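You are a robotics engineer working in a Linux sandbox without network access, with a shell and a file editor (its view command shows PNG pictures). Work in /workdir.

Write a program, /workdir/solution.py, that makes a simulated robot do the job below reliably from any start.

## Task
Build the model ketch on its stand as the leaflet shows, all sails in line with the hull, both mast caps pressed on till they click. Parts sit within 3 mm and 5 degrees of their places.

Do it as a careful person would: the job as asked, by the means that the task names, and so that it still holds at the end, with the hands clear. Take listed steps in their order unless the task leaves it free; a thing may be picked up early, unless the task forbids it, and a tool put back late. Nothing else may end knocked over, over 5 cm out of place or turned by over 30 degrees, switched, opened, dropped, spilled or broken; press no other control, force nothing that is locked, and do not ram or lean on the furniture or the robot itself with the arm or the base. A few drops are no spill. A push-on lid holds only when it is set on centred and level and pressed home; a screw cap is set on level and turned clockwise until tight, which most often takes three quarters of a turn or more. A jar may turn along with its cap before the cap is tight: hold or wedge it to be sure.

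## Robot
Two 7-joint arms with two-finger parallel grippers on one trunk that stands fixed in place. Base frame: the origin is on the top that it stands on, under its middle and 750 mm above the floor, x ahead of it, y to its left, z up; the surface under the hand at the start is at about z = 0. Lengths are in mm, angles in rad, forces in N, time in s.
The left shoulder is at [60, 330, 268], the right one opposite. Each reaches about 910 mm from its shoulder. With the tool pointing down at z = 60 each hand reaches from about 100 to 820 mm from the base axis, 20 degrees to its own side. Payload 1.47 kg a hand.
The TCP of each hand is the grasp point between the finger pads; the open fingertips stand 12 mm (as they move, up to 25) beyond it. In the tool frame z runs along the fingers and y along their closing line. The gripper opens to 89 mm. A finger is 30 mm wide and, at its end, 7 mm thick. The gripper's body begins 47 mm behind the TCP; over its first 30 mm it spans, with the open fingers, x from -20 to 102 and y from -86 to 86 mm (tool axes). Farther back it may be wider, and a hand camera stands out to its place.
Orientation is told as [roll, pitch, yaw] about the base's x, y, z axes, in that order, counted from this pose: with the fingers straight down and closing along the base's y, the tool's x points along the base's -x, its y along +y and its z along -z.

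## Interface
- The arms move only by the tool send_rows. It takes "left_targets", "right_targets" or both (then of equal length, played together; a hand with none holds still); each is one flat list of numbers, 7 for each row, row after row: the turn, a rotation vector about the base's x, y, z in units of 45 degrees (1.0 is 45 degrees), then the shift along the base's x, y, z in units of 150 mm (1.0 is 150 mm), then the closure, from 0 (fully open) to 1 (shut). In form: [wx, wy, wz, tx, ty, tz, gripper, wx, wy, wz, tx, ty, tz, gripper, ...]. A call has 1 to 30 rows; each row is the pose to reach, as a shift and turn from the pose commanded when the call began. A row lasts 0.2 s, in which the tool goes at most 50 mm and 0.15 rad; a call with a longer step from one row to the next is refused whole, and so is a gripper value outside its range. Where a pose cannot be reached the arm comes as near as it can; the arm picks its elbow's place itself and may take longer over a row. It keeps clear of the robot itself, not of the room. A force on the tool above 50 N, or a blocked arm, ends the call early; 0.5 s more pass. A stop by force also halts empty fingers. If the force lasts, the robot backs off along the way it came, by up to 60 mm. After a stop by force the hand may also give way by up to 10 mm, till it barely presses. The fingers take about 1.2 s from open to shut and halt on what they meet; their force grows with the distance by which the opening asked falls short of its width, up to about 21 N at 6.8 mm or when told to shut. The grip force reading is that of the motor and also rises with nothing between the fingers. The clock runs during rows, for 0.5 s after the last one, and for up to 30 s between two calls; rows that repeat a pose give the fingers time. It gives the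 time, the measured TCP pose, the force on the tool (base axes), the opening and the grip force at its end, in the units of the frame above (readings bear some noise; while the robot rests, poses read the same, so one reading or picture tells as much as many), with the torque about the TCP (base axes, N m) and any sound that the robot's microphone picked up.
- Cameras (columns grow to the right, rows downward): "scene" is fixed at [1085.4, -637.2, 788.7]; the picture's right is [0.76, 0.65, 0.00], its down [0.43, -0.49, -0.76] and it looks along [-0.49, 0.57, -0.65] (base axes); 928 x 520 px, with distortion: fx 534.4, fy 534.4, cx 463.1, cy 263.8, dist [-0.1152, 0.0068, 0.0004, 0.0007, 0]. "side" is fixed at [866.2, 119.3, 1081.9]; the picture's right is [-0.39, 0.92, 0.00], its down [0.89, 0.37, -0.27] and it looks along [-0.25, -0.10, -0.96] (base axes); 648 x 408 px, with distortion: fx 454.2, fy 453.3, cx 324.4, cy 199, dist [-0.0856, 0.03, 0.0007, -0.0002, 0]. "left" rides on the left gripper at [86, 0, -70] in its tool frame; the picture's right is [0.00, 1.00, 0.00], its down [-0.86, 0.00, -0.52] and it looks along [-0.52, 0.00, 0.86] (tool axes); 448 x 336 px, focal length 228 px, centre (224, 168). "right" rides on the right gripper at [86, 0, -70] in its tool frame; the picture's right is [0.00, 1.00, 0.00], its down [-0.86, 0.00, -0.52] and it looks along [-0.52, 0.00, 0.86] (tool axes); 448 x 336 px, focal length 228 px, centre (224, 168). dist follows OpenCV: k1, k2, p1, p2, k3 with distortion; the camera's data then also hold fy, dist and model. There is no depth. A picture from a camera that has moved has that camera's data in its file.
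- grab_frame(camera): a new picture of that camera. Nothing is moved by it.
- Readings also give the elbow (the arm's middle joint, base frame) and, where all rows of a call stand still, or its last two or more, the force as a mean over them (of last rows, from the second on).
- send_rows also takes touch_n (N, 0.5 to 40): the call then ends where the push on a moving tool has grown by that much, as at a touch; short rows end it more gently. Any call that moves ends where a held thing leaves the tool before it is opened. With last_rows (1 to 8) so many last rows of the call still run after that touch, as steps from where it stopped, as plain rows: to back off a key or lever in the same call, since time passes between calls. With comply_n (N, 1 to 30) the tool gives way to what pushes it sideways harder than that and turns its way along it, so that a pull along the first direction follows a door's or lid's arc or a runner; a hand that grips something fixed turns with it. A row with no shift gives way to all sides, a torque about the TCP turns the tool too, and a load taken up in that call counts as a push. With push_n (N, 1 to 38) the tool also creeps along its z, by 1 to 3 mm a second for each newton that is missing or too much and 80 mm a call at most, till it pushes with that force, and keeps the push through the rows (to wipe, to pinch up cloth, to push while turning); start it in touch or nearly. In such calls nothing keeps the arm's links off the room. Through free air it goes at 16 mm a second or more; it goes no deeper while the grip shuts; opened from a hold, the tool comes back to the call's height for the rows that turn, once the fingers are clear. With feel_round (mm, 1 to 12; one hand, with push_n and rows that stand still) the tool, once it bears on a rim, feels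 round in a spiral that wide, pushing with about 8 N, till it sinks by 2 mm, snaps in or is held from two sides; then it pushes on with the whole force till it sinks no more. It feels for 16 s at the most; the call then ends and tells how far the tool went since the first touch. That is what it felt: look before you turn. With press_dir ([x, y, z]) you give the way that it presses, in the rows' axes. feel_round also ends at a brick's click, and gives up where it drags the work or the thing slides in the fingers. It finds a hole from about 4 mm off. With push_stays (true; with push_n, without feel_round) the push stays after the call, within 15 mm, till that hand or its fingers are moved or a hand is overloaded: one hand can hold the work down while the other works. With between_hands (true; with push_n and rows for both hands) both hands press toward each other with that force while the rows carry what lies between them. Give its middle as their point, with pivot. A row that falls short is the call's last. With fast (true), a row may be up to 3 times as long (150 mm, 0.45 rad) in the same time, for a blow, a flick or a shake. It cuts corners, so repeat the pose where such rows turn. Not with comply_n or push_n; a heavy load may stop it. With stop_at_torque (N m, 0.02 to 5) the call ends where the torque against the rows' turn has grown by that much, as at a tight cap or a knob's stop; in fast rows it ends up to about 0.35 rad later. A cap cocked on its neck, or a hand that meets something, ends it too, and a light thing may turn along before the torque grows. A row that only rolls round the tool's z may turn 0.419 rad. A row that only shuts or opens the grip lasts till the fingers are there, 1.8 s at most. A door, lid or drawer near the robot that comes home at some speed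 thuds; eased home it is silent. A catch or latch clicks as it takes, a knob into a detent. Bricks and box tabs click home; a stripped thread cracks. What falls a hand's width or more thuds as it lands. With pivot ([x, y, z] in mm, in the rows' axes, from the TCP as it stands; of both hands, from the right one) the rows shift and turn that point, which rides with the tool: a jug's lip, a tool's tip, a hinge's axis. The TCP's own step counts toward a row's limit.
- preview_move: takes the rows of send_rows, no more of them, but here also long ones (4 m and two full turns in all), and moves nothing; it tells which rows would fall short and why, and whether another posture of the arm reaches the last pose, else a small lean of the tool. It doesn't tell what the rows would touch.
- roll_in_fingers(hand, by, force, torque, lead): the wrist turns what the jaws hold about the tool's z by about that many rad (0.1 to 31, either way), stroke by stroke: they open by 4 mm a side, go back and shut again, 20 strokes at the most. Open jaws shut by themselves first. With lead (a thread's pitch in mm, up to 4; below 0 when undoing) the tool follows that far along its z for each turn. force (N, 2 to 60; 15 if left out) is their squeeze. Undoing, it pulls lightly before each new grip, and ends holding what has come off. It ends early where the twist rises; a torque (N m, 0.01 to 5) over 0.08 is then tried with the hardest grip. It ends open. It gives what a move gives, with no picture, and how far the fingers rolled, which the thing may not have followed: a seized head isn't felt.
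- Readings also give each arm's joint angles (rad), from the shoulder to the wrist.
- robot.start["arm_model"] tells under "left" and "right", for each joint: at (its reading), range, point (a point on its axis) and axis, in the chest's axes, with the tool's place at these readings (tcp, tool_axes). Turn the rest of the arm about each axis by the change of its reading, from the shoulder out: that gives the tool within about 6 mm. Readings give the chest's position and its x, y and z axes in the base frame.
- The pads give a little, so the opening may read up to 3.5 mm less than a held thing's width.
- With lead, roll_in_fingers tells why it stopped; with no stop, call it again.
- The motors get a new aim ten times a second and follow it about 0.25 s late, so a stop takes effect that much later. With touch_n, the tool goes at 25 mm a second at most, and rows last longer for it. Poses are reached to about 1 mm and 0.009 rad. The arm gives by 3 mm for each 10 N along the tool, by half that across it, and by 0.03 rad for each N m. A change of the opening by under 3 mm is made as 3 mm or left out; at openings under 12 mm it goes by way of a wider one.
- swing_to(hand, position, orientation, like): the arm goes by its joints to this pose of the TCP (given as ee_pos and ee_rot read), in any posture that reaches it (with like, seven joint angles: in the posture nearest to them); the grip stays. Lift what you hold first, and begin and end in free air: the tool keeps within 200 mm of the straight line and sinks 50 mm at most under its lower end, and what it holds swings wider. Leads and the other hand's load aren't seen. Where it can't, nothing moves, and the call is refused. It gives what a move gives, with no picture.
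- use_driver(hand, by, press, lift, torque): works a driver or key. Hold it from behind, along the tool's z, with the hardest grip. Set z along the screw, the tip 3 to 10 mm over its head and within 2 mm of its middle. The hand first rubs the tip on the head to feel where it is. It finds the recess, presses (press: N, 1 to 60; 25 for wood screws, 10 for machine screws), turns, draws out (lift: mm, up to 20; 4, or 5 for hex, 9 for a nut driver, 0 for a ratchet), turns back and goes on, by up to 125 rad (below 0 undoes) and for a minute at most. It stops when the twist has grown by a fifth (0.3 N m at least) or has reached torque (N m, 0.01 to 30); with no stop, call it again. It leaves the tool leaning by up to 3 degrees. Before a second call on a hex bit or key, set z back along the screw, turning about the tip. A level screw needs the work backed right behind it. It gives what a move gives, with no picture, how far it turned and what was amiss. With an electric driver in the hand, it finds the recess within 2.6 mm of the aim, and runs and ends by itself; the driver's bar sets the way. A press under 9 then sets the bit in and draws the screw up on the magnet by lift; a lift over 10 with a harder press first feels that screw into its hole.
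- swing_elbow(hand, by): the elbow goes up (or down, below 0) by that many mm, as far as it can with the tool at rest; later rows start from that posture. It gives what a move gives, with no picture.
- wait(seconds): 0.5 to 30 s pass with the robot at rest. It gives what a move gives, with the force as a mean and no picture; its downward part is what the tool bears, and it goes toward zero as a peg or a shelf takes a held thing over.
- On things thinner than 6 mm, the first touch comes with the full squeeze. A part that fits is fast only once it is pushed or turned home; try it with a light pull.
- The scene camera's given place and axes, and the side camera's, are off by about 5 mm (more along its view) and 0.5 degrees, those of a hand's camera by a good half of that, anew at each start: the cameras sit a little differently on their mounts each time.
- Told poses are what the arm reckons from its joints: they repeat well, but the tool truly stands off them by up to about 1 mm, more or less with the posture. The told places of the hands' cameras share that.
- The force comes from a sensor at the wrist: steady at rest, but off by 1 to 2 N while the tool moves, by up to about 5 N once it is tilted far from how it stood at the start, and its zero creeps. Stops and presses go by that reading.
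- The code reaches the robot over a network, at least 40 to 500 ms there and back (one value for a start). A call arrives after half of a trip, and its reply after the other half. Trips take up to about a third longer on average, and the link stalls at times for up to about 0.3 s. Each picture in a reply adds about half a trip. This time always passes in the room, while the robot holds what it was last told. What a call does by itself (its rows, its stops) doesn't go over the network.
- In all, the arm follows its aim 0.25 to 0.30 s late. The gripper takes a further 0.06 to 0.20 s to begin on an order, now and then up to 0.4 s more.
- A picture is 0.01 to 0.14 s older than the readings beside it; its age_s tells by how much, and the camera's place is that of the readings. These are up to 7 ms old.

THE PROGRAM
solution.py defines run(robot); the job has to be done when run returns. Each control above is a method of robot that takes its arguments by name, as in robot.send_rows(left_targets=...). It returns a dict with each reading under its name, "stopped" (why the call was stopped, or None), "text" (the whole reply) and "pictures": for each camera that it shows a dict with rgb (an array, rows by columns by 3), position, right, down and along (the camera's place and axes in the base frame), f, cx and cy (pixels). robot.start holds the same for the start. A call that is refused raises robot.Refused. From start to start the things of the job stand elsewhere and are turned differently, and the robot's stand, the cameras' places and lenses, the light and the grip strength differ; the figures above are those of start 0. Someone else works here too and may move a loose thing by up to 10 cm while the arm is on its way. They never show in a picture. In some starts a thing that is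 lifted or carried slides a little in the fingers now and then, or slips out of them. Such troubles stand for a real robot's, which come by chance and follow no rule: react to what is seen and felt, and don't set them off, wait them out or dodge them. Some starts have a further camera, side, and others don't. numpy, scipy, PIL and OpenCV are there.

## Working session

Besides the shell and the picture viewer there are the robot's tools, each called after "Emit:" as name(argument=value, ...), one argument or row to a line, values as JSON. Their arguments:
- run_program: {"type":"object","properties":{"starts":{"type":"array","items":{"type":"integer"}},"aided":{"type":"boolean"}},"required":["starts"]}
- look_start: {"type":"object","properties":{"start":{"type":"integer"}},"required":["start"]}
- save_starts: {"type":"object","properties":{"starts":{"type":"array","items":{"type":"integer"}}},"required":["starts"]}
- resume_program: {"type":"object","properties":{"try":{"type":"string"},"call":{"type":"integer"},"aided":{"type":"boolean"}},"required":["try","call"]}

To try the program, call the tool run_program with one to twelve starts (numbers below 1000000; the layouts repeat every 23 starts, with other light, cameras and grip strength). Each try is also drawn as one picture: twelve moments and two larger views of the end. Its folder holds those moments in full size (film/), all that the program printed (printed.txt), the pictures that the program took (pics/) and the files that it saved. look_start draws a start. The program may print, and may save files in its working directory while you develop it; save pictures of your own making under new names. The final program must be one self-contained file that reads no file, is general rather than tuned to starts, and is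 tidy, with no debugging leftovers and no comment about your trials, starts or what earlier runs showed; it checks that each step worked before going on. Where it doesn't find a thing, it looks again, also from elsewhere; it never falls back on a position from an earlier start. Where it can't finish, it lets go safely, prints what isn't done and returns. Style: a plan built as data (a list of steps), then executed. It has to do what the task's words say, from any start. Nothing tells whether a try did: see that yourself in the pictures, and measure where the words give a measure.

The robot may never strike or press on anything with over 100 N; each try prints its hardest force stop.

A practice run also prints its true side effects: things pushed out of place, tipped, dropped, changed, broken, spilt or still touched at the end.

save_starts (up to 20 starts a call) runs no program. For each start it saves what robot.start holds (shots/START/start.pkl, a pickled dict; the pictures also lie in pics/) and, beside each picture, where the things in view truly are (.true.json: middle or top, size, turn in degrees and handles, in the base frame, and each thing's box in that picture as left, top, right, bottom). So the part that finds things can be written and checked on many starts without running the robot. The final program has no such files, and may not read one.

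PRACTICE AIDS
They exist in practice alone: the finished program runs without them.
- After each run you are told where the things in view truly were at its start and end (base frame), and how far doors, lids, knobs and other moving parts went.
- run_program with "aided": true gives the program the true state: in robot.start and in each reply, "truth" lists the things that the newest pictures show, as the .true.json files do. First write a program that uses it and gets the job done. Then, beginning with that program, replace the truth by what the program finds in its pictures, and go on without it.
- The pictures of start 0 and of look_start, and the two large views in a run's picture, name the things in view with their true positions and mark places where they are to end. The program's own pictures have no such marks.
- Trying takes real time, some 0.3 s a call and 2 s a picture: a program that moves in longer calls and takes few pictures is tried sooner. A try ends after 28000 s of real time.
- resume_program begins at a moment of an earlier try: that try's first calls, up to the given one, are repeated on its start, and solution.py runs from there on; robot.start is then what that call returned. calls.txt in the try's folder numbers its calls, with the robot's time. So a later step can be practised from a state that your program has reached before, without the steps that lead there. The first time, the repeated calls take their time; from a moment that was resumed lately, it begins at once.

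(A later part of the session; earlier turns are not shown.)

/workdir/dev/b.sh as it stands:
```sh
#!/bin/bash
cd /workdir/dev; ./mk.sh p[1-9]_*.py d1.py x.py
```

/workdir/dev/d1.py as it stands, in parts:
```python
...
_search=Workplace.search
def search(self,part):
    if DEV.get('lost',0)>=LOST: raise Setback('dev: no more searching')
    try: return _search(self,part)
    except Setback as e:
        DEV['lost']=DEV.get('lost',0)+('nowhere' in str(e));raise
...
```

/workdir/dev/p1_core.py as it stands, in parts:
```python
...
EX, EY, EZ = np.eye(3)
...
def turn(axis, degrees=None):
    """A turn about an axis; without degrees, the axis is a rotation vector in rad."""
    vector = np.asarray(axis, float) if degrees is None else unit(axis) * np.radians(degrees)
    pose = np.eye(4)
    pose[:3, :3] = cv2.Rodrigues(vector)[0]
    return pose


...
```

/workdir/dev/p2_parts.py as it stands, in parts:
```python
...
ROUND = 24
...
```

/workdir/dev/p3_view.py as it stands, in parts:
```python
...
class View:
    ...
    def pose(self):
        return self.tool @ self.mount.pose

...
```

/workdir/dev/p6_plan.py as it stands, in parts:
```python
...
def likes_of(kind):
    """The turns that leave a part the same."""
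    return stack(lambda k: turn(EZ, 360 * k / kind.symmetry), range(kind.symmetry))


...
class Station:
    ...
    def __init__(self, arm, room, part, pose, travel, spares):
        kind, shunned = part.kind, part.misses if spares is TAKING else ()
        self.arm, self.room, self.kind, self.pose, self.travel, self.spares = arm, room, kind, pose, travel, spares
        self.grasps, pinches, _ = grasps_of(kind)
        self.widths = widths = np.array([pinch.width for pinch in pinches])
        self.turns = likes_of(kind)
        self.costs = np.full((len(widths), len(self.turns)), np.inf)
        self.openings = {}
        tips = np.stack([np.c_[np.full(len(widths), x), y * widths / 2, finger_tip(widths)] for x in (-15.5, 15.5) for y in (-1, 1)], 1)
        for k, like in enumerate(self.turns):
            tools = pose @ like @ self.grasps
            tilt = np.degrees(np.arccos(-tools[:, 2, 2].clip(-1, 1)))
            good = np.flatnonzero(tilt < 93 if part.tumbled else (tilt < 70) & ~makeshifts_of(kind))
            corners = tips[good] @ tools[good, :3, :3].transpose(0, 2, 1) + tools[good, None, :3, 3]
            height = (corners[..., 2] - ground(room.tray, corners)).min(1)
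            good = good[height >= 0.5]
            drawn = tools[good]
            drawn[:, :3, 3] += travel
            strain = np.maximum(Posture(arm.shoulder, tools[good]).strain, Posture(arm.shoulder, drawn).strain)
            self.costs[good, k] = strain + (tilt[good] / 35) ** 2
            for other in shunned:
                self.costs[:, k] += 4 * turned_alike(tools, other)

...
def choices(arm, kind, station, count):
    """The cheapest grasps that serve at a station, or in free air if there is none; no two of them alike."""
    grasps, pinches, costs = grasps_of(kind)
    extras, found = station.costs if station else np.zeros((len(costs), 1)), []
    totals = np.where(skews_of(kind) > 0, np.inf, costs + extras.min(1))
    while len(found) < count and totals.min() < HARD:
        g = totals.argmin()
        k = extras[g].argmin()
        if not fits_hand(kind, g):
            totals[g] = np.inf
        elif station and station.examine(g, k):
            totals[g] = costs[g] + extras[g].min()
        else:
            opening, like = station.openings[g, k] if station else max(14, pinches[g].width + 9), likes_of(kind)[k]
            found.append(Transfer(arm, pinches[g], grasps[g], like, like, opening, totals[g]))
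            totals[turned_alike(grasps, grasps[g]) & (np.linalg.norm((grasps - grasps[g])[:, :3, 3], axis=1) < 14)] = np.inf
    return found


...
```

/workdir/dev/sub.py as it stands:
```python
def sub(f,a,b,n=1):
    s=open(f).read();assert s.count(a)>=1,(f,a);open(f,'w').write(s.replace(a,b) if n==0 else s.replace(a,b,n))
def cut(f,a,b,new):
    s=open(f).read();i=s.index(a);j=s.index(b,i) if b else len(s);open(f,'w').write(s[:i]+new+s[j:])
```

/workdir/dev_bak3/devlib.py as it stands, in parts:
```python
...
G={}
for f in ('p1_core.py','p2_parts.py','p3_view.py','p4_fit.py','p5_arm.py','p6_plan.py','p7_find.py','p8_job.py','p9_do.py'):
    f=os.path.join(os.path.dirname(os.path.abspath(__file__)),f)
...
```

```bash
cd /workdir/dev; cat p7_find.py; cat p4_fit.py
```

```text
# ---------------------------------------------------------------- finding things

def find_tray(view):
    tray = Body(None, TRAY)
    seeds = [shift(x, y, BOARD_HEIGHT) @ turn(EZ, a)
             for x in range(400, 701, 100) for y in range(-250, 251, 100) for a in range(70, 111, 2)]
    best = [pose for _, pose in sweep(tray, [view], (), seeds, (50, 50, 0), 1.7)[:4]]
    score = seek(tray, [view], (), best, (8, 8, 0), (5, 5, 0.5, 0.2, 0.2, 1), 4)
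    note(f"tray {score:.2f} {tray.pose[:3, 3].round(1)}")
    return tray.pose


def find_leaflet(views, tray):
    leaflet = Body(None, LEAFLET)
    seeds = [tray @ shift(x, y, -BOARD_HEIGHT) @ turn(EZ, a)
             for x in (-100, 0, 100) for y in (150, 250) for a in range(-114, -65, 2)]
    best = [pose for _, pose in sweep(leaflet, views, (), seeds, (50, 50, 0), 1.4)[:4]]
    score = seek(leaflet, views, (), best, (8, 8, 0), (5, 5, 0.5, 0.2, 0.2, 1), 4)
    note(f"leaflet {score:.2f} {leaflet.pose[:3, 3].round(1)}")
    return leaflet.pose


@cache
def rests_of(kind, tumbled):
    """The directions in a part's frame that may point down when it lies on a flat top. Untumbled, only round ones lie on their sides."""
    if kind.rests:
        return kind.rests
    corners = kind.shape.corners - kind.shape.centroid
    faces = ConvexHull(corners).equations
    likes = likes_of(kind)[:, :3, :3]
    rocked = unit(circle(0, 0, 7, 1, 12))
    found = []
    for *down, depth in faces[np.argsort(-faces[:, 3])]:
        steady = (apply(align(EZ, down), rocked) @ corners.T).max(1).min() > -depth
        if steady and depth > 2.5 * faces[:, 3].max() and all((likes @ down @ other).max() < 0.9 for other in found):
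            found.append(np.array(down))
    return [rest for rest in found if tumbled or rest[2] < -0.99 or kind.symmetry == ROUND and rest[2] < 0.9]


def levelled(kind, pose):
    """The pose nearest to a given one in which a part can lie on a flat top."""
    downs = [(pose @ like)[:3, :3] @ rest for rest in rests_of(kind, True) for like in likes_of(kind)]
    return about(apply(pose, kind.shape.middle), align(min(downs, key=lambda down: down[2]), -EZ)) @ pose


def lowered(shape, pose, level):
    return shift(z=level - apply(pose, shape.corners)[:, 2].min()) @ pose


def leaning(tray, shape, pose):
    """The poses in which a thing that lies level near the board's edge might lean on that edge instead."""
    middle = apply(pose, shape.middle)
    local = apply(inv(tray), middle) - BOARD.middle
    beyond = np.abs(local[:2]) - BOARD.size[:2] / 2
    out = tray[:3, beyond.argmax()] * np.sign(local[beyond.argmax()])
    if not -8 < beyond.max() < ((middle - apply(pose, shape.corners)) @ out).max() + 6:
        return []
    return [lowered(shape, about(middle, turn(np.cross(EZ, out), a)) @ pose, tray[2, 3] - BOARD_HEIGHT) for a in range(0, 50, 7)]


def recognise(part, views, blockers, tray, poses, reach):
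    """Fits a loose part where it lies best, about one of the level poses. Gives its agreement."""
    levels = np.unique(ground(tray, apply(poses[0], part.shape.middle) + circle(0, 0, 0, reach + 6)))
    flat = [lowered(part.shape, pose, level) for pose in poses for level in levels]
    tilted = [other for pose in poses for other in leaning(tray, part.shape, pose)]
    found = [(seek(part, views, blockers, flat, (reach, reach, 0), (3, 3, 0.5, 0.7, 0.7, 4)), part.pose)]
    if tilted:
        found.append((seek(part, views, blockers, tilted, (reach, reach, 0), (3, 3, 1, 4, 4, 4)) - 0.03, part.pose))
    if len(views) > 1:
        found.append((seek(part, views, blockers, [max(found, key=first)[1]], (3, 3, 6), (3, 3, 3, 6, 6, 4)) - 0.07, part.pose))
    score, part.pose = max(found, key=first)
    return score


def spun(part, pose, degrees):
    return [about(apply(pose, part.shape.middle), turn(EZ, a)) @ pose for a in degrees]


def strangeness(kind, pose, tints):
    """How much tints speak against a part that lies like this, on the scale of agreements."""
    under = np.clip(0.5 - pose[2, 2], 0, 1)
    tint = (1 - under, under) @ kind.tints
    spread = np.array([0.25, 0.05, 0.09]) + np.abs(tint) * (0, 0.15, 0.1) + np.ptp(kind.tints, axis=0) * under * (1.1 - under)
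    return 0.03 * (((tints - tint) / spread) ** 2).sum(-1).clip(max=20)


def tint_of(body, views, blockers):
    """The mean tint of the pixels in which a body should show."""
    seen = [np.zeros((1, 3))]
    for view in views:
        points = apply(view.place(body), body.shape.skin[0])
        hidden = obscured(np.zeros(3), points, [*blockers, *fingers_of(view)], view.place)
        v, u = np.nonzero(view.cover([body]))
        nearest = cKDTree(view.pixels(points)).query(np.c_[u, v])[1]
        seen.append(view.tints()[v, u][~hidden[nearest]])
    return np.concatenate(seen).mean(0)


class Chart:
    """The table as views show it from above, less what known bodies cover."""

    def __init__(self, views, known, centre, reach, pitch):
        self.spots = apply(centre, grid((*reach, 0), pitch)).reshape(2 * int(reach[1] / pitch) + 1, -1, 3)
        self.axes, self.pitch = centre[:3, :2], pitch
        self.layers = [(view, view.tints(), 1 - cv2.dilate(view.cover([*known, *fingers_of(view)]), np.ones((5, 5)))) for view in views]
        self.levels = {}

    def level(self, z):
        """The grain and the tints at a height."""
        if z not in self.levels:
            spots, total, weight = self.spots * (1, 1, 0) + EZ * z, 0, 0.02
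            for view, tints, free in self.layers:
                pixels, rays = view.project(spots), view.pose[:3, 3] - spots
                steepness = unit(rays)[..., 2] ** 8 * (300 / rays[..., 2]) ** 2
                share = np.float32(view.sample(pixels, free) * view.inside(pixels) * steepness)[..., None]
                grain = cv2.GaussianBlur(grain_of(view.sample(pixels)), (0, 0), 0.8)
                total, weight = total + np.dstack([grain, view.sample(pixels, tints)]) * share, weight + share
            self.levels[z] = cv2.split(total / weight)
        return self.levels[z]

    def match(self, kind, pose):
        """How well the chart shows a part that lies like this, for each spot under its middle."""
        shape, half = kind.shape, int(kind.shape.radius / self.pitch) + 2
        middle = apply(pose, shape.middle)

        def pixels(points):
            return (apply(pose, points) - middle) @ self.axes / self.pitch + half

        index = shape.outline(apply(inv(pose), middle + 400 * EZ))
        tangents = shape.tangents[index] @ pose[:3, :3].T @ self.axes
        lengths = np.linalg.norm(tangents, axis=1) * shape.lengths[index]
        if lengths.sum() < 20:
            return np.full(self.spots.shape[:2], -np.inf)
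        edges = np.zeros((2 * half + 1, 2 * half + 1, 2), np.float32)
        np.add.at(edges, tuple(pixels(shape.points[index]).round().astype(int).T[::-1]),
                  -grain_across(unit(tangents)) * lengths[:, None] / (lengths.sum() + 20))
        face = paint(np.zeros(edges.shape[:2], np.float32), [pixels(solid.corners) for solid in shape.solids])
        layers = self.level(4 * round(np.average(apply(pose, shape.points[index])[:, 2], weights=lengths) / 4))
        found = [cv2.filter2D(layer, -1, kernel, borderType=cv2.BORDER_CONSTANT)
                 for layer, kernel in zip(layers, [*cv2.split(edges), *[face / face.sum()] * 3])]
        return found[0] + found[1] - 0.5 * strangeness(kind, pose, np.dstack(found[2:]))

    def guesses(self, kind, rests, levels, count):
        """The likeliest poses of a part that lies at one of the levels."""
        shape = kind.shape
        poses = [lowered(shape, pose, level) for level in levels
                 for pose in postures(kind, np.zeros(3), rests, min(20, 130 * self.pitch / shape.radius))]
        best, which = np.full(self.spots.shape[:2], -np.inf), np.zeros(self.spots.shape[:2], int)
        for k, pose in enumerate(poses):
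            scores = self.match(kind, pose)
            which[scores > best] = k
            best = np.maximum(best, scores)
        peaks = np.argwhere(best == cv2.dilate(best, np.ones((11, 11))))
        peaks = peaks[np.argsort(-best[tuple(peaks.T)])[:count]]
        return [(best[v, u], shift(*(self.spots[v, u] - apply(poses[which[v, u]], shape.middle))[:2]) @ poses[which[v, u]]) for v, u in peaks]


def likeness(part, views, blockers):
    """How much the views speak for a part's being where it is believed to be. Its tint counts fully only if it stands loose."""
    doubt = strangeness(part.kind, part.pose, tint_of(part, views, blockers)) * (1 if part.support == "ground" and not part.tumbled else 0.4)
    return agreement([(view, part) for view in views], blockers)[0] - doubt


def postures(kind, middle, rests, step):
    """The ways in which a part may lie with its middle at a point."""
    return [shift(*middle) @ turn(EZ, a) @ align(rest, -EZ) @ shift(*-kind.shape.middle) for rest in rests
            for a in np.arange(0, 360 / kind.symmetry if abs(rest[2]) > 0.99 else 360, step)]


def candidates(kind, tumbled, views, known, tray, centre, reach):
    """The places round a centre where a part of a kind may lie, with their likenesses, the best first."""
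    part, rests, large, found = Part(None, kind.shape, kind=kind, tumbled=tumbled), rests_of(kind, tumbled), kind.large, []
    chart = Chart(views, known, centre, reach, 3.5 if large else 2)
    for _, guess in chart.guesses(kind, rests, np.unique(ground(tray, chart.spots)), 4 if large else 6):
        middle = apply(guess, kind.shape.middle)
        showing = sorted((view for view in views if view.shows(middle[None])[0]), key=lambda view: view.remoteness(middle))[:4]
        if showing:
            poses = spun(part, guess, (-2, 0, 2, 178, 180, 182)) if large else postures(kind, middle, rests, 20)
            recognise(part, showing, known, tray, poses, 14 if large else 9)
            found.append((likeness(part, showing, known), part.pose))
    return sorted(found, key=first, reverse=True)


def lead_of_best(part, believed, views, blockers, tray):
    """Fits a loose part near a pose. Tells by how much that fit is better than one the other way round."""
    kind = part.kind
    if kind.large:
        poses = spun(part, levelled(kind, believed), range(-6, 7, 2))
    else:
        poses = postures(kind, apply(believed, kind.shape.middle), rests_of(kind, part.tumbled), 12)
    best = recognise(part, views, blockers, tray, poses, 7), part.pose
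    axes = (EZ, *part.pose[:3, :2].T) if part.tumbled and not kind.rests else (EZ,)
    turned = [levelled(kind, about(apply(best[1], kind.shape.middle), turn(axis, 180)) @ best[1]) for axis in axes]
    turned = [pose for pose in turned if mismatch(kind, pose, best[1]) > 90]
    rival = (recognise(part, views, blockers, tray, turned, 5), part.pose) if turned else (0, None)
    part.pose = max(best, rival, key=first)[1]
    note(f"    lead {best[0]:.2f} {rival[0]:.2f}")
    return abs(best[0] - rival[0])


def free_places(part, rests, tray, bodies, shoulders):
    """Poses in which a part could be set down on the board, roomy and easy to reach; the most upright ones first."""
    kind, shape = part.kind, part.shape
    things = cKDTree(Room(tray, bodies).points[:, :2])
    spots = apply(tray, grid((390, 140, 0), 26) + BOARD.middle * (1, 1, 0))
    distances = np.linalg.norm((spots[:, None] - shoulders)[..., :2], axis=2)
    reach = (np.abs(distances.min(1) - 430) / 80) ** 2 + np.linalg.norm(spots - middle_of(part), axis=1) / 250
    for rest in sorted(rests, key=lambda rest: rest[2]):
        ranked = []
        for pose in postures(kind, np.zeros(3), [rest], 30):
            pose = lowered(shape, turn(EZ, heading(tray)) @ pose, 0)
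            shadow = np.unique(np.round(apply(pose, shape.skin[0])[:, :2] / 10), axis=0) * 10
            gaps = things.query(spots[:, None, :2] + shadow, distance_upper_bound=50)[0].min(1)
            costs = np.where(gaps > 16, reach + ((50 - gaps).clip(0) / 15) ** 2, np.inf)
            for _ in range(5):
                k = costs.argmin()
                ranked.append((costs[k], shift(*spots[k]) @ pose))
                costs[np.linalg.norm(spots - spots[k], axis=1) < 120] = np.inf
        yield from (pose for cost, pose in sorted(ranked, key=first)[:36] if cost < np.inf)


def fingers_of(view):
    """The two fingers of the hand that carries a view's camera."""
    if view.side is None:
        return []
    return [Body(pose, FINGER, "finger", view.side) for pose in finger_poses(view.opening)]


STILL = np.zeros((1, 3))
RESTING = (3, 3, 0.7, 1, 1, 3)  # how far a part that stands somewhere may be off, in mm and degrees
HELD = (0.8, 0.3, 0.6, 0.8, 1.0, 0.8)
first = operator.itemgetter(0)


def grid(reach, step):
    """Shifts that fill a box."""
    axes = [np.arange(-int(r / step), int(r / step) + 1) * step for r in reach]
    return np.stack(np.meshgrid(*axes), -1).reshape(-1, 3)


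def agreement(terms, blockers=(), shifts=STILL, blur=0):
    """The share of the bodies' outlines that lies on edges in their views, for each shift of the bodies."""
    found = [view.support(body, shifts, blockers, blur) for view, body in terms]
    return sum(f[0] for f in found) / (sum(f[1] for f in found) + 25)


def fit(terms, free, blockers=(), reaches=(6, 4, 3, 2, 2)):
    """Moves the free bodies till their edges lie on those in the pictures.

    terms: pairs of view and body. free: for each body, how far it may be off in shift (mm) and
    turn (degrees), in its carrier's axes. Gives the spread that is left for each body.
    """
    bodies = list(free)
    before = [b.pose.copy() for b in bodies]
    pivots = [b.centre for b in bodies]
    spread = np.concatenate([free[b] for b in bodies]).astype(float).clip(1e-3)
    change = np.zeros(len(spread))

    def set_pose(k, d):
        bodies[k].pose = about(pivots[k], twist(d)) @ before[k]

    for reach in reaches:
        found = []
        for view, body in terms:
            hiding = [] if body.name == "finger" else [*blockers, *fingers_of(view)]
            index, pixels, normals, lengths = view.edges(body, hiding)
            if len(index):
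                offset, trust = view.match(pixels, normals, reach)
                found.append((view, body, body.shape.points[index], pixels + normals * offset[:, None], normals,
                              trust * np.minimum(lengths, 4)))

        def miss(view, body, points, targets, normals, _):
            return ((view.pixels(apply(view.place(body), points)) - targets) * normals).sum(1)

        for _ in range(2):
            hessian, slope = np.diag(spread ** -2), change / spread ** 2
            for term in found:
                misses = miss(*term)
                jacobian = np.zeros((len(misses), len(change)))
                for k, body in enumerate(bodies):
                    if body is term[1] or body is term[0].mount:
                        for j in range(6):
                            set_pose(k, change[6 * k:6 * k + 6] + 0.01 * np.eye(6)[j])
                            jacobian[:, 6 * k + j] = (miss(*term) - misses) / 0.01
                        set_pose(k, change[6 * k:6 * k + 6])
                weights = 0.5 * term[5] / (1 + (misses / (0.33 * reach)) ** 2) ** 2
                hessian += jacobian.T @ (jacobian * weights[:, None])
                slope = slope + jacobian.T @ (weights * misses)
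            change -= np.linalg.solve(hessian, slope)
            for k in range(len(bodies)):
                set_pose(k, change[6 * k:6 * k + 6])
    left = np.sqrt(np.diag(np.linalg.inv(hessian)))
    return {body: left[6 * k:6 * k + 6] for k, body in enumerate(bodies)}


def sweep(body, views, blockers, poses, reach, coarseness=1.0):
    """Tries a body at each of the poses, shifted within a box. Gives the best agreement and pose for each, best first."""
    body.pose = poses[0]
    pixel = min(np.linalg.norm(apply(view.place(body), body.shape.middle)) / view.focal[0] for view in views)
    shifts = grid(reach, 1.5 * pixel * coarseness)
    shun = 0.02 * ((shifts / np.maximum(reach, 1e-3)) ** 2).sum(1)
    tried = []
    for body.pose in poses:
        scores = agreement([(view, body) for view in views], blockers, shifts, coarseness) - shun
        tried.append((scores.max(), shift(*shifts[scores.argmax()]) @ body.pose))
    return sorted(tried, key=first, reverse=True)


def seek(body, views, blockers, poses, reach, spread, keep=3, coarseness=1.0):
    """Leaves a body where it fits best, near one of the poses. Gives its agreement."""
    terms, fitted = [(view, body) for view in views], []
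    for _, body.pose in sweep(body, views, blockers, poses, reach, coarseness)[:keep]:
        fit(terms, {body: spread}, blockers, (4, 3, 2, 2))
        fitted.append((agreement(terms, blockers)[0], body.pose))
    score, body.pose = max(fitted, key=first)
    return score


def track(body, views, blockers, spread, reach, turns=((0, 0, 0),)):
    """Fits a body where it is believed to be, unless it fits much better a little way off. Gives its agreement."""
    terms, believed, middle = [(view, body) for view in views], body.pose, body.centre
    fit(terms, {body: spread}, blockers, (4, 3, 2, 2))
    score, near = agreement(terms, blockers)[0], body.pose
    poses = [about(middle, turn(np.radians(degrees))) @ believed for degrees in turns]
    other = seek(body, views, blockers, poses, reach, np.maximum(spread, np.r_[np.abs(reach) / 4, np.ptp(turns, axis=0) / 8]), 2)
    if other > max(score + 0.08, 0.35):
        return other
    body.pose = near
    return score
```

```bash
cd /workdir/dev; cat p3_view.py; cat t28.py t15.py | head -70
```

```text
# ---------------------------------------------------------------- pictures and fitting

def camera_pose(picture):
    pose = np.eye(4)
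    axes = np.array([picture[k] for k in ("right", "down", "along")], float).T
    pose[:3, :3] = Rotation.from_matrix(axes).as_matrix()
    pose[:3, 3] = picture["position"]
    return pose


@dataclass(eq=False)
class Body:
    """A pose that can be fitted: a part, or a camera's mount. It is told in its carrier's frame."""
    pose: np.ndarray
    shape: Shape = None
    name: str = ""
    carrier: str = None
    pivot: tuple = None  # the point that it turns about in a fit, if not its middle

    @property
    def centre(self):
        return apply(self.pose, self.pivot or (self.shape.middle if self.shape else (0, 0, 0)))


def obscured(eye, points, blockers, place=lambda body: body.pose):
    """Which points lie behind one of the blocking bodies."""
    hidden = np.zeros(len(points), bool)
    rays = unit(points - eye)
    for other in blockers:
        pose = place(other)
        to_middle = apply(pose, other.shape.middle) - eye
        near = ~hidden & (to_middle @ to_middle - (rays @ to_middle) ** 2 < (other.shape.radius + 3) ** 2)
        if near.any():
            back = inv(pose)
            hidden[near] = other.shape.hides(apply(back, eye), apply(back, points[near]), -1.0 if other.name == "finger" else 0.3)
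    return hidden


def grain_of(image):
    """The direction of the edges at each pixel, as the cosine and sine of twice its angle; 0 where there are none."""
    du, dv = (cv2.Sobel(image, cv2.CV_32F, k, 1 - k, scale=1 / 8) for k in (1, 0))
    uu, vv, uv = (du * du).sum(2), (dv * dv).sum(2), (du * dv).sum(2)
    return np.dstack([uu - vv, 2 * uv]) / (cv2.dilate(uu + vv, np.ones((3, 3))) + 1.5)[..., None]


def grain_across(normals):
    return np.c_[normals[:, 0] ** 2 - normals[:, 1] ** 2, 2 * normals[:, 0] * normals[:, 1]]


def paint(mask, outlines):
    for pixels in outlines:
        if len(pixels) > 2:
            cv2.fillConvexPoly(mask, cv2.convexHull(np.int32(pixels.clip(-2000, 2000) * 8)), 1, shift=3)
    return mask


class View:
    """A picture with its camera: a mount on a tool that stood at a known pose."""

    def __init__(self, picture, mount, tool=np.eye(4), side=None, opening=None):
        self.mount, self.tool, self.side, self.opening = mount, tool, side, opening
        self.focal = np.array([picture["f"], picture.get("fy", picture["f"])], float)
        self.centre = np.array([picture["cx"], picture["cy"]], float) - 0.5
        rgb = np.ascontiguousarray(picture["rgb"])
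        if picture.get("dist") is not None:
            matrix = np.array([[self.focal[0], 0, self.centre[0]], [0, self.focal[1], self.centre[1]], [0, 0, 1]])
            rgb = cv2.undistort(rgb, matrix, np.asarray(picture["dist"], float))
        self.rgb = rgb
        self.size = np.array(rgb.shape[1::-1])
        smooth = cv2.GaussianBlur(rgb.astype(np.float32), (0, 0), 0.7)
        self.image = smooth @ np.float32([[0.17, 0.8, 0], [0.17, -0.8, 0.8], [0.17, 0, -0.8]])
        self.grains, self.grey = {}, np.zeros(3)

    @property
    def pose(self):
        return self.tool @ self.mount.pose

    def place(self, body):
        """A body's pose in the camera's frame."""
        return inv(self.mount.pose if body.carrier == self.side and self.side else self.pose) @ body.pose

    def pixels(self, points):
        """Pixels of points given in the camera's frame."""
        return points[..., :2] / np.maximum(points[..., 2:], 1e-3) * self.focal + self.centre

    def project(self, points):
        return self.pixels(apply(inv(self.pose), points))

    def inside(self, pixels, border=3):
        return ((pixels > border) & (pixels < self.size - 1 - border)).all(-1)

    def remoteness(self, points):
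        """How far off points on the table are, counted the more the flatter they are seen."""
        rays = self.pose[:3, 3] - points
        return np.linalg.norm(rays, axis=-1) / unit(rays)[..., 2]

    def shows(self, points, limit=np.inf, blockers=()):
        """Which points on the table are in plain sight, and not too remote."""
        hidden = obscured(np.zeros(3), apply(inv(self.pose), points), [*blockers, *fingers_of(self)], self.place)
        return self.inside(self.project(points), 12) & ~hidden & (self.remoteness(points) < limit)

    def sample(self, pixels, image=None):
        """The image's values at pixels given as a 2-D array of (u, v)."""
        pixels = pixels.astype(np.float32)
        return cv2.remap(self.image if image is None else image, pixels[..., 0], pixels[..., 1],
                         cv2.INTER_LINEAR, borderMode=cv2.BORDER_REPLICATE)

    def edges(self, body, blockers=()):
        """A body's visible edge samples: index, pixel, normal in the picture and length in pixels."""
        pose = self.place(body)
        index = body.shape.outline(inv(pose)[:3, 3])
        points = apply(pose, body.shape.points[index])
        keep = (points[:, 2] > 20) & self.inside(self.pixels(points))
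        index, points = index[keep], points[keep]
        keep = ~obscured(np.zeros(3), points, [b for b in blockers if b is not body], self.place)
        index, points = index[keep], points[keep]
        pixels = self.pixels(points)
        along = self.pixels(points + body.shape.tangents[index] @ pose[:3, :3].T * 0.1) - pixels
        lengths = np.linalg.norm(along, axis=1) * 10 * body.shape.lengths[index]
        return index, pixels, unit(along)[:, ::-1] * (1, -1), lengths

    def contrast(self, pixels, normals, offsets):
        """The strength of the colour step across edges, at offsets (pixels) along their normals."""
        lines = pixels[:, None] + normals[:, None] * np.asarray(offsets)[None, :, None]
        across, along = 0.5 * normals[:, None], normals[:, None, ::-1] * (1, -1)
        step = sum(self.sample(lines + across + k * along) - self.sample(lines - across + k * along) for k in (-1, 0, 1))
        return np.linalg.norm(step, axis=2) / 3

    def match(self, pixels, normals, reach):
        """For each edge sample, the offset of the likeliest edge in the picture and the trust in it."""
        offsets = np.arange(-reach - 1, reach + 1.01, 0.5)
        strength = self.contrast(pixels, normals, offsets)
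        before, here, after = strength[:, :-2], strength[:, 1:-1], strength[:, 2:]
        worth = (here >= before) * (here > after) * here / (here + 8) * np.exp(-0.5 * (offsets[1:-1] / reach) ** 2)
        rows, best = np.arange(len(pixels)), worth.argmax(1)
        a, b, c = before[rows, best], here[rows, best], after[rows, best]
        offset = offsets[best + 1] + 0.25 * np.clip((a - c) / np.minimum(a - 2 * b + c, -1e-6), -1, 1)
        return offset, (worth[rows, best] > 0) * b ** 2 / (b ** 2 + 16)

    def grain(self, blur):
        if blur not in self.grains:
            grain = grain_of(self.image)
            self.grains[blur] = cv2.GaussianBlur(grain, (0, 0), blur) * max(1, 0.8 * blur) if blur else grain
        return self.grains[blur]

    def cover(self, bodies):
        """The pixels that bodies cover, as ones."""
        solids = [apply(self.place(body), solid.corners) for body in bodies for solid in body.shape.solids]
        return paint(np.zeros(self.size[::-1], np.float32), [self.pixels(corners[corners[:, 2] > 15]) for corners in solids])

    def tints(self):
        """Each pixel's brightness, redness and yellowness, as logarithms and counted from the board's grey."""
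        return np.float32(np.log(self.rgb + 8.0) @ [[1 / 3, 1, 0.5], [1 / 3, -1, 0.5], [1 / 3, 0, -1]] - self.grey)

    def balance(self, tray, bodies, otherwise):
        """Reads the board's grey, if enough of the board shows."""
        pixels = self.project(apply(tray, grid((400, 150, 0), 12) + BOARD.middle * (1, 1, 0)))
        u, v = pixels[self.inside(pixels)].astype(int).T
        free = self.cover([*bodies, *fingers_of(self)])[v, u] == 0
        self.grey = self.grey + np.median(self.tints()[v[free], u[free]], 0) if free.sum() > 30 else otherwise

    def support(self, body, shifts, blockers, blur):
        """The length (pixels) of a body's outline that lies on edges, for each shift of it, and its whole length."""
        index, _, normals, lengths = self.edges(body, [*blockers, *fingers_of(self)] if body.name != "finger" else [])
        if not len(index):
            return np.zeros(len(shifts)), 0.0
        whole, skip = lengths.sum(), 1 + len(index) // 250 if len(shifts) > 1 else 1
        index, normals, lengths = index[::skip], normals[::skip], lengths[::skip]
        place = self.place(body)
        moves = shifts @ (place[:3, :3] @ body.pose[:3, :3].T).T
        pixels = self.pixels(np.float32(apply(place, body.shape.points[index])) + np.float32(moves)[:, None])
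        wanted = grain_across(normals) * lengths[:, None]
        return self.sample(pixels, self.grain(blur)).reshape(len(shifts), -1) @ wanted.ravel() * whole / lengths.sum(), whole
from t15 import *
def setup(run,k):
    job=job_of(run,k);e=job.L[k];arm=job.arms[e['side']=='right'];arm.pose=arm.aim=e['tool'];arm.opening=e['open']
    arm.wind=float(Posture(arm.shoulder,arm.pose).wind)
    for p in job.parts.values():
        if p.carrier==arm.side: arm.held=p
    return job,arm
def why(job,arm,goal,opening):
    room=job.room(arm)
    def cl(p): return (round(room.hand_clearance(p,opening),1),round(room.clearance(p@arm.held.pose,arm.held.shape),1) if arm.held else 20)
    for p in (arm.pose,goal):
        P=Posture(arm.shoulder,p);print(p[:3,3].round(0),cl(p),'span %.0f bend %.0f roll %.0f wind %.0f'%(P.span,P.bend,P.roll,P.wind),room.arm_clearance(arm.shoulder,p[None]))
    for h in (160,240,320,400):
        a,b=[shift(z=max(0,h-p[2,3]))@p for p in (arm.pose,goal)];last,w,out=arm.pose,arm.wind,[]
        for s in (a,b,goal):
            ps,w=leg(arm.shoulder,last,s,w);last=s;ps=np.array(ps);P=Posture(arm.shoulder,ps)
            out.append((bool(P.possible(8).all()),int(P.span.max()),int(P.bend.min()),int(P.roll.max()),float(min(min(cl(p)) for p in ps)),round(float(room.arm_clearance(arm.shoulder,ps)))))
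        print(h,out)
if __name__=='__main__':
    job,arm=setup('027_start19',55);p=arm.held
    for like in likes_of(p.kind):
        pose=shift(z=10)@job.goal(p)@shift(z=13)@inv(p.pose);o=job.beside(arm,pose);print(o is None)
        why(job,arm,shift(z=30)@pose if o is None else o,arm.opening)
    job,arm=setup('027_start6',132);p=job.parts['cask'];t=job.direct(p);print(t.arm.side,arm.side,t.cost)
    why(job,t.arm,p.pose@t.first@t.grasp@shift(z=-BACK_OFF),80)
from devlib import *
exec(open("d1.py").read());print=_print
import glob,time
def job_of(run,k=-1,refit=True):
    "job in the state of view k, with all views"
    d=glob.glob('/workdir/runs/%s/'%run)[0]
    L=pickle.load(open(d+'meta.pkl','rb'))
    class R: start=pickle.load(open('../shots/0/start.pkl','rb'))
    job=Job(R());job.views=[];job.L=L
    S=L[k]['state']
    for a,s in zip(job.arms,S['arms']): a.mount.pose=s[0].copy();a.pose=a.aim=job.home(a)
    for b in [job.stand,job.board,job.holders,job.leaflet,*job.parts.values()]:
        x=S['bodies'][b.name];b.pose,b.carrier,b.built=x[:3]
        if len(x)>3: b.support,b.handy,b.tumbled=x[3:]
        elif isinstance(b,Part) and b.kind.holder is not None: b.support='holder'
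        if b.built: b.pivot=b.kind.pivot
    for e in L:
        cam=dict(e['cam']);cam['rgb']=cv2.imdecode(cam['rgb'],1);a=job.arms[('left','right').index(e['side'])]
        job.views.append(View(cam,a.mount,e['tool'],e['side'],e['open']))
    if run.startswith('025'):
        a=job.arms[1];views=[v for v in job.views if v.side==a.side];stand=Body(job.stand.pose,STAND)
        fit([(v,b) for v in views for b in [stand,*fingers_of(v)]],{stand:(2,2,1,.1,.1,.5),a.mount:(1,1,1,.35,.35,.35)},job.bodies(job.stand),(5,4,3,2,2))
    g=np.array([4.8,.05,.12])
    for v in job.views: v.balance(job.board.pose,job.bodies(),g);g=v.grey
    DEV['truth']=L[k]['truth'];DEV['job']=job
    return job
def note(text,part=None): print(text,'' if part is None else middle_of(part).round(1),flush=True)
def silhouette(view,body):
    m=np.zeros(view.size[::-1],np.uint8);P=view.place(body)
    for s in body.shape.solids:
        c=apply(P,s.corners);c=c[c[:,2]>15]
        if len(c)>2: cv2.fillConvexPoly(m,cv2.convexHull(np.int32(view.pixels(c).clip(-2000,2000)*8)),1,shift=3)
    return m>0
STARTS=(0,1,2,3,5,6,8,10,11,12,15,19)
if __name__=='__main__':
  out={}
  for s in STARTS:
    job=job_of('025_start%d'%s);known=job.bodies();row=[]
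    for n in ('red hull','blue hull','cask','hatch','dinghy','cabin','lifebuoy','main cap'):
        p=job.parts[n];t=DEV['truth'][TN.get(n,n)];c=np.array(t['centre'])
        vs=[v for v in job.views if v.inside(v.project(c),10) and (c-v.pose[:3,3])@v.pose[:3,2]>0]
        vs=sorted(vs,key=lambda v:np.linalg.norm(v.pose[:3,3]-c))[:4]
        if 'hull' in n: poses=[shift(*c)@turn(EZ,t['yaw']+a)@shift(*-p.shape.middle) for a in (-1,0,1)]
        else: poses=[shift(*c)@turn(EZ,a)@align(r,-EZ)@shift(*-p.shape.middle) for r in rests_of(p.kind) if r[2]<-.99 or p.kind.symmetry==ROUND and r[2]<.9 for a in range(0,360,20)]
        sc=recognise(p,vs,known,job.board.pose,poses,4)
```

```bash
cd /workdir/dev; python - <<'E'
from sub import sub,cut
sub('p6_plan.py',"        self.turns = likes_of(kind)\n","        self.turns = likes_of(kind)\n        if kind.symmetry == ROUND:\n            self.turns = turn(EZ * np.arctan2(pose[2, 1], pose[2, 0])) @ self.turns\n")
sub('p6_plan.py',"opening, like = station.openings[g, k] if station else max(14, pinches[g].width + 9), likes_of(kind)[k]","opening, like = (station.openings[g, k], station.turns[k]) if station else (max(14, pinches[g].width + 9), np.eye(4))")
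sub('d1.py',"def search(self,part):","def search(self,part,*a):")
sub('d1.py',"_search(self,part)","_search(self,part,*a)")
E
cat mk.sh; cat devlib.py | head -20; ./b.sh; R=030_start1,030_start4,030_start5,030_start7,030_start10,030_start14; (timeout 200 python t34.py $R 'short mast,long mast' 3 1 &  timeout 280 python t34.py $R 'hatch,dinghy' 2 1; wait)
```

```text
#!/bin/bash
cd /workdir/dev; cat "$@" > ../solution.py; python3 -m py_compile ../solution.py
import pickle,sys,os,json
import numpy as np
np.set_printoptions(precision=2,suppress=True,linewidth=170)
from tile import tile
G={}
for f in ('p1_core.py','p2_parts.py','p3_view.py','p4_fit.py','p5_arm.py','p6_plan.py','p7_find.py','p8_job.py','p9_do.py'):
    f=os.path.join(os.path.dirname(os.path.abspath(__file__)),f)
    if os.path.exists(f): exec(compile(open(f).read(),f,'exec'),globals())
def tool_of(e):
    T=np.eye(4);T[:3,:3]=e['R'];T[:3,3]=e['p'];return T@TOOL_DOWN
def load_log(path):
    L=pickle.load(open(path,'rb')); M={};told={}
    for side in ('left','right'):
        ms=[inv(tool_of(e))@camera_pose(e['cam']) for e in L if e['side']==side]
        if not ms: continue
        m=np.eye(4);m[:3,3]=np.median([x[:3,3] for x in ms],0);m[:3,:3]=Rotation.from_matrix([x[:3,:3] for x in ms]).mean().as_matrix()
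        told[side]=m;M[side]=Body(m.copy())
    V=[View(e['cam'],M[e['side']],camera_pose(e['cam'])@inv(told[e['side']]),e['side'],e.get('open',88.8)) for e in L]
    return L,V,M
def overlay(v,bodies,blockers=(),scale=3,crop=None,gain=1.0,lines=True):
hatch [-0. -0. -1.] d12(6s) | d5(3s)
short mast [ 1.  -0.2  0. ] FAIL@17,-181(21s) | d14(5s) | d14(5s)
long mast [-0.9 -0.5 -0. ] FAIL@-50,119(26s) | FAIL@16,137(28s) | d16(5s)
```

```bash
cd /workdir/dev; R=030_start1,030_start4,030_start5,030_start7,030_start10,030_start14; cp -r /workdir/dev /tmp/devc 2>/dev/null; mkdir -p /tmp/w; ln -sfn /workdir/shots /tmp/shots; cd /tmp/devc; (nohup sh -c "timeout 1200 python t34.py $R 'hatch,dinghy,cabin,lifebuoy' 2 1 > /tmp/w/a.txt 2>&1; timeout 600 python t38.py $R 'short mast,long mast' 4 1 > /tmp/w/b.txt 2>&1" >/dev/null 2>&1 &)
```

```text
(no output)
```

Emit:
run_program(
  starts=[4,5,7,10],
  aided=true,
)

```text
start 4: the program ran to its end; ended at 1016 s after 639 calls; force stops 0; side effects: none; picture: runs/031_start4/film.png
truly, at the start (base frame, mm): red lower hull middle [625.0, -330.0, 28.0], turned 90.0 degrees; blue upper hull middle [625.0, 130.0, 34.0], turned 90.0 degrees; rudder middle [550.0, -452.0, 49.0], turned 90.0 degrees; bowsprit middle [550.0, 209.0, 25.0], turned -79.0 degrees; deck cabin middle [500.0, -443.0, 25.0], turned 177.0 degrees; lifebuoy middle [683.0, -279.0, 4.0], turned -70.0 degrees; water cask middle [560.0, -80.0, 21.0], turned 146.0 degrees; dinghy middle [510.0, -290.0, 19.0], turned 156.0 degrees; fore hatch middle [662.0, -65.0, 18.0], turned 121.0 degrees; long mast middle [475.0, 295.0, 109.0], turned 90.0 degrees; short mast middle [475.0, -495.0, 71.0], turned 90.0 degrees; large sail middle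 [360.0, -396.0, 75.0], turned 90.0 degrees; topsail middle [360.0, 256.0, 42.0], turned 90.0 degrees; small sail middle [445.0, -399.0, 63.0], turned 90.0 degrees; foresail middle [440.0, 188.0, 84.0], turned 90.0 degrees; mast cap middle [566.0, -272.0, 18.0], turned -1.0 degrees
truly, at the end (base frame, mm): red lower hull middle [450.0, -110.0, 58.0], turned 90.0 degrees; blue upper hull middle [450.0, -110.0, 88.0], turned 90.0 degrees; rudder middle [450.0, -261.0, 78.0], turned 90.0 degrees; bowsprit middle [450.0, 52.0, 91.0], turned -154.0 degrees; deck cabin middle [541.0, -383.0, 25.0], turned 171.0 degrees; lifebuoy middle [683.0, -279.0, 4.0], turned -70.0 degrees; water cask middle [450.0, -145.0, 97.0], turned -142.0 degrees; dinghy middle [450.0, -102.0, 95.0], turned 90.0 degrees; fore hatch middle [450.0, -40.0, 94.0], turned 90.0 degrees; long mast middle [475.0, 295.0, 109.0], turned 90.0 degrees; short mast middle [475.0, -495.0, 71.0], turned 90.0 degrees; large sail middle [360.0, -396.0, 75.0], turned 90.0 degrees; topsail middle [360.0, 256.0, 41.0], turned 90.0 degrees; small sail middle [445.0, -399.0, 62.0], turned 90.0 degrees; foresail middle [440.0, 189.0, 84.0], turned 90.0 degrees; mast cap middle [566.0, -272.0, 18.0], turned -1.0 degrees
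[1142/227 t943 c600 v105] SETBACK the grip missed the cabin
self.search(part, score)
    ~~~~~~~~~~~^^^^^^^^^^^^^
  File "solution.py", line 2390, in search
    try: return _search(self,part

start 5: the program ran to its end; ended at 846 s after 395 calls; force stops 0; side effects: none; picture: runs/031_start5/film.png
truly, at the start (base frame, mm): red lower hull middle [825.0, -330.0, 28.0], turned 90.0 degrees; blue upper hull middle [823.0, 119.0, 34.0], turned 90.0 degrees; rudder middle [750.0, -452.0, 49.0], turned 90.0 degrees; bowsprit middle [750.0, 209.0, 25.0], turned -76.0 degrees; deck cabin middle [706.0, -571.0, 15.0], turned -115.0 degrees; lifebuoy middle [856.0, -77.0, 15.0], turned 157.0 degrees; water cask middle [672.0, 40.0, 21.0], turned 34.0 degrees; dinghy middle [714.0, -297.0, 19.0], turned -40.0 degrees; fore hatch middle [735.0, -12.0, 18.0], turned 45.0 degrees; long mast middle [675.0, 295.0, 109.0], turned 90.0 degrees; short mast middle [675.0, -495.0, 71.0], turned 90.0 degrees; large sail middle [560.0, -396.0, 75.0], turned 90.0 degrees; topsail middle [560.0, 256.0, 42.0], turned 90.0 degrees; small sail middle [645.0, -399.0, 63.0], turned 90.0 degrees; foresail middle [640.0, 188.0, 84.0], turned 90.0 degrees; mast cap middle [669.0, 103.0, 18.0], turned -166.0 degrees
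truly, at the end (base frame, mm): red lower hull middle [399.0, -428.0, 17.0], turned -91.0 degrees; blue upper hull middle [826.0, 118.0, 34.0], turned 90.0 degrees; rudder middle [751.0, -453.0, 49.0], turned 90.0 degrees; bowsprit middle [753.0, 209.0, 25.0], turned -64.0 degrees; deck cabin middle [706.0, -571.0, 15.0], turned -115.0 degrees; lifebuoy middle [858.0, -78.0, 15.0], turned 156.0 degrees; water cask middle [675.0, 39.0, 21.0], turned 33.0 degrees; dinghy middle [715.0, -298.0, 19.0], turned -40.0 degrees; fore hatch middle [738.0, -13.0, 18.0], turned 45.0 degrees; long mast middle [676.0, 294.0, 109.0], turned 90.0 degrees; short mast middle [675.0, -496.0, 71.0], turned 90.0 degrees; large sail middle [561.0, -397.0, 75.0], turned 90.0 degrees; topsail middle [563.0, 256.0, 41.0], turned 88.0 degrees; small sail middle [646.0, -399.0, 62.0], turned 90.0 degrees; foresail middle [645.0, 188.0, 84.0], turned 90.0 degrees; mast cap middle [671.0, 102.0, 18.0], turned -173.0 degrees
[612/118 t464 c242 v41] SETBACK the fingers met something beside the blue hull
[775/154 t615 c325 v56] SETBACK no free way
[823/170 t644 c338 v58] SETBACK there is no place for the red hull
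[874/187 t675 c347 v60] SETBACK there is no place for the red hull
[918/205 t706 c356 v62] SETBACK there is no place for the red hull
[965/221 t738 c365 v64] SETBACK there is no place for the red hull
[1005/238 t768 c374 v66] SETBACK there is no place for the red hull
Stopped: there is no place for the red hull. Not done: fit red hull, fit blue hull, fit rudder, fit bowsprit, fit cask, fit hatch,

start 7: the program ran to its end; ended at 322 s after 156 calls; force stops 0; side effects: none; picture: runs/031_start7/film.png
truly, at the start (base frame, mm): red lower hull middle [699.0, -433.0, 28.0], turned -105.0 degrees; blue upper hull middle [675.0, 180.0, 34.0], turned 90.0 degrees; rudder middle [600.0, -402.0, 49.0], turned 90.0 degrees; bowsprit middle [600.0, 259.0, 25.0], turned -85.0 degrees; deck cabin middle [587.0, -507.0, 15.0], turned 172.0 degrees; lifebuoy middle [717.0, -172.0, 15.0], turned 50.0 degrees; water cask middle [705.0, -68.0, 21.0], turned 180.0 degrees; dinghy middle [558.0, 165.0, 19.0], turned 107.0 degrees; fore hatch middle [540.0, 277.0, 18.0], turned -132.0 degrees; long mast middle [525.0, 345.0, 109.0], turned 90.0 degrees; short mast middle [525.0, -445.0, 71.0], turned 90.0 degrees; large sail middle [410.0, -346.0, 75.0], turned 90.0 degrees; topsail middle [410.0, 306.0, 42.0], turned 90.0 degrees; small sail middle [495.0, -349.0, 63.0], turned 90.0 degrees; foresail middle [490.0, 238.0, 84.0], turned 90.0 degrees; mast cap middle [672.0, -76.0, 18.0], turned -97.0 degrees
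truly, at the end (base frame, mm): red lower hull middle [699.0, -433.0, 28.0], turned -105.0 degrees; blue upper hull middle [675.0, 180.0, 34.0], turned 90.0 degrees; rudder middle [600.0, -402.0, 49.0], turned 90.0 degrees; bowsprit middle [600.0, 259.0, 25.0], turned -81.0 degrees; deck cabin middle [587.0, -507.0, 15.0], turned 172.0 degrees; lifebuoy middle [717.0, -172.0, 15.0], turned 50.0 degrees; water cask middle [705.0, -68.0, 21.0], turned 180.0 degrees; dinghy middle [447.0, 132.0, 19.0], turned 30.0 degrees; fore hatch middle [540.0, 277.0, 18.0], turned -132.0 degrees; long mast middle [525.0, 345.0, 109.0], turned 90.0 degrees; short mast middle [525.0, -445.0, 71.0], turned 90.0 degrees; large sail middle [410.0, -346.0, 75.0], turned 90.0 degrees; topsail middle [410.0, 306.0, 42.0], turned 90.0 degrees; small sail middle [495.0, -349.0, 62.0], turned 90.0 degrees; foresail middle [490.0, 239.0, 84.0], turned 90.0 degrees; mast cap middle [586.0, -36.0, 18.0], turned -107.0 degrees
self.search(part, score)
    ~~~~~~~~~~~^^^^^^^^^^^^^
  File "solution.py", line 2390, in search
    try: return _search(self,part

start 10: the program ran to its end; ended at 566 s after 214 calls; force stops 0; side effects: none; picture: runs/031_start10/film.png
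truly, at the start (base frame, mm): red lower hull middle [775.0, -280.0, 28.0], turned 90.0 degrees; blue upper hull middle [808.0, 275.0, 34.0], turned -95.0 degrees; rudder middle [700.0, -402.0, 49.0], turned 90.0 degrees; bowsprit middle [700.0, 259.0, 25.0], turned -87.0 degrees; deck cabin middle [638.0, -285.0, 25.0], turned 155.0 degrees; lifebuoy middle [753.0, -100.0, 15.0], turned 139.0 degrees; water cask middle [678.0, 78.0, 21.0], turned 85.0 degrees; dinghy middle [621.0, -215.0, 19.0], turned 149.0 degrees; fore hatch middle [694.0, -65.0, 18.0], turned -63.0 degrees; long mast middle [625.0, 345.0, 109.0], turned 90.0 degrees; short mast middle [625.0, -445.0, 71.0], turned 90.0 degrees; large sail middle [510.0, -346.0, 75.0], turned 90.0 degrees; topsail middle [510.0, 306.0, 42.0], turned 90.0 degrees; small sail middle [595.0, -349.0, 63.0], turned 90.0 degrees; foresail middle [590.0, 238.0, 84.0], turned 90.0 degrees; mast cap middle [653.0, 228.0, 18.0], turned -178.0 degrees
truly, at the end (base frame, mm): red lower hull middle [775.0, -280.0, 28.0], turned 90.0 degrees; blue upper hull middle [391.0, 428.0, 23.0], turned 91.0 degrees; rudder middle [700.0, -402.0, 49.0], turned 90.0 degrees; bowsprit middle [700.0, 259.0, 25.0], turned -43.0 degrees; deck cabin middle [638.0, -285.0, 25.0], turned 155.0 degrees; lifebuoy middle [753.0, -100.0, 15.0], turned 139.0 degrees; water cask middle [678.0, 78.0, 21.0], turned 84.0 degrees; dinghy middle [621.0, -215.0, 19.0], turned 149.0 degrees; fore hatch middle [694.0, -65.0, 18.0], turned -63.0 degrees; long mast middle [625.0, 345.0, 109.0], turned 90.0 degrees; short mast middle [625.0, -445.0, 71.0], turned 90.0 degrees; large sail middle [510.0, -346.0, 75.0], turned 90.0 degrees; topsail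 middle [510.0, 306.0, 42.0], turned 90.0 degrees; small sail middle [595.0, -349.0, 62.0], turned 90.0 degrees; foresail middle [590.0, 239.0, 84.0], turned 90.0 degrees; mast cap middle [653.0, 228.0, 18.0], turned -178.0 degrees
[398/88 t282 c131 v23] SETBACK no free way
[475/107 t319 c148 v25] SETBACK there is no place for the blue hull
[533/125 t353 c158 v27] SETBACK there is no place for the blue hull
[584/143 t386 c167 v29] SETBACK there is no place for the blue hull
[635/162 t420 c176 v31] SETBACK there is no place for the blue hull
[683/179 t452 c185 v33] SETBACK there is no place for the blue hull
[732/198 t485 c195 v35] SETBACK there is no place for the blue hull
Stopped: there is no place for the blue hull. Not done: fit red hull, fit blue hull, fit rudder, fit bowsprit, fit cask, fit hatch
```

```bash
cd /workdir; for r in 4 7; do tail -32 runs/031_start$r/log.txt | cut -c1-200 | grep -v "^  *[~^]*$" | tail -12; done; cat /tmp/w/a.txt /tmp/w/b.txt
```

```text
    return getattr(self, action)(*parts)
  File "solution.py", line 2202, in fit
    self.locate(part)
  File "solution.py", line 1757, in locate
    self.search(part, score)
  File "solution.py", line 2390, in search
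    try: return _search(self,part,*a)
  File "solution.py", line 1777, in search
    rounds = [(shift(*last[:2], BOARD_HEIGHT), (150, 150), 300, [], 0.8), *tops * near, rounds[0], *tops * (not near), rounds[1]]
TypeError: can't multiply sequence by non-int of type 'numpy.bool'

[1203/244 t1015 c639 v112] END
    self.make_handy(other)
  File "solution.py", line 1937, in make_handy
    self.locate(part)
  File "solution.py", line 1757, in locate
    self.search(part, score)
  File "solution.py", line 2390, in search
    try: return _search(self,part,*a)
  File "solution.py", line 1777, in search
    rounds = [(shift(*last[:2], BOARD_HEIGHT), (150, 150), 300, [], 0.8), *tops * near, rounds[0], *tops * (not near), rounds[1]]
TypeError: can't multiply sequence by non-int of type 'numpy.bool'

[507/142 t321 c156 v26] END
hatch [-0. -0. -1.] d12(5s) | d5(3s)
hatch [0. 0. 1.] 14>90 10>90 8>90 FAIL@83,40(572s) | 14>90 4>90 4>90 FAIL@176,94(411s)
short mast [ 1.  -0.2  0. ] [ 667. -296.   15.] hd -127 takes [[], []] arr [25, 25]
     left 0 []
     right 264 ['4 p0 rudder -17.6 gr 0.8', '5 p1 blue hull -11.1 gr 0.8', '5 p1 blue hull -13.0 gr 0.8', '6 p0 blue hull -15.8 gr 0.8', '6 p0 blue hull -15.8 gr 0.8']
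```

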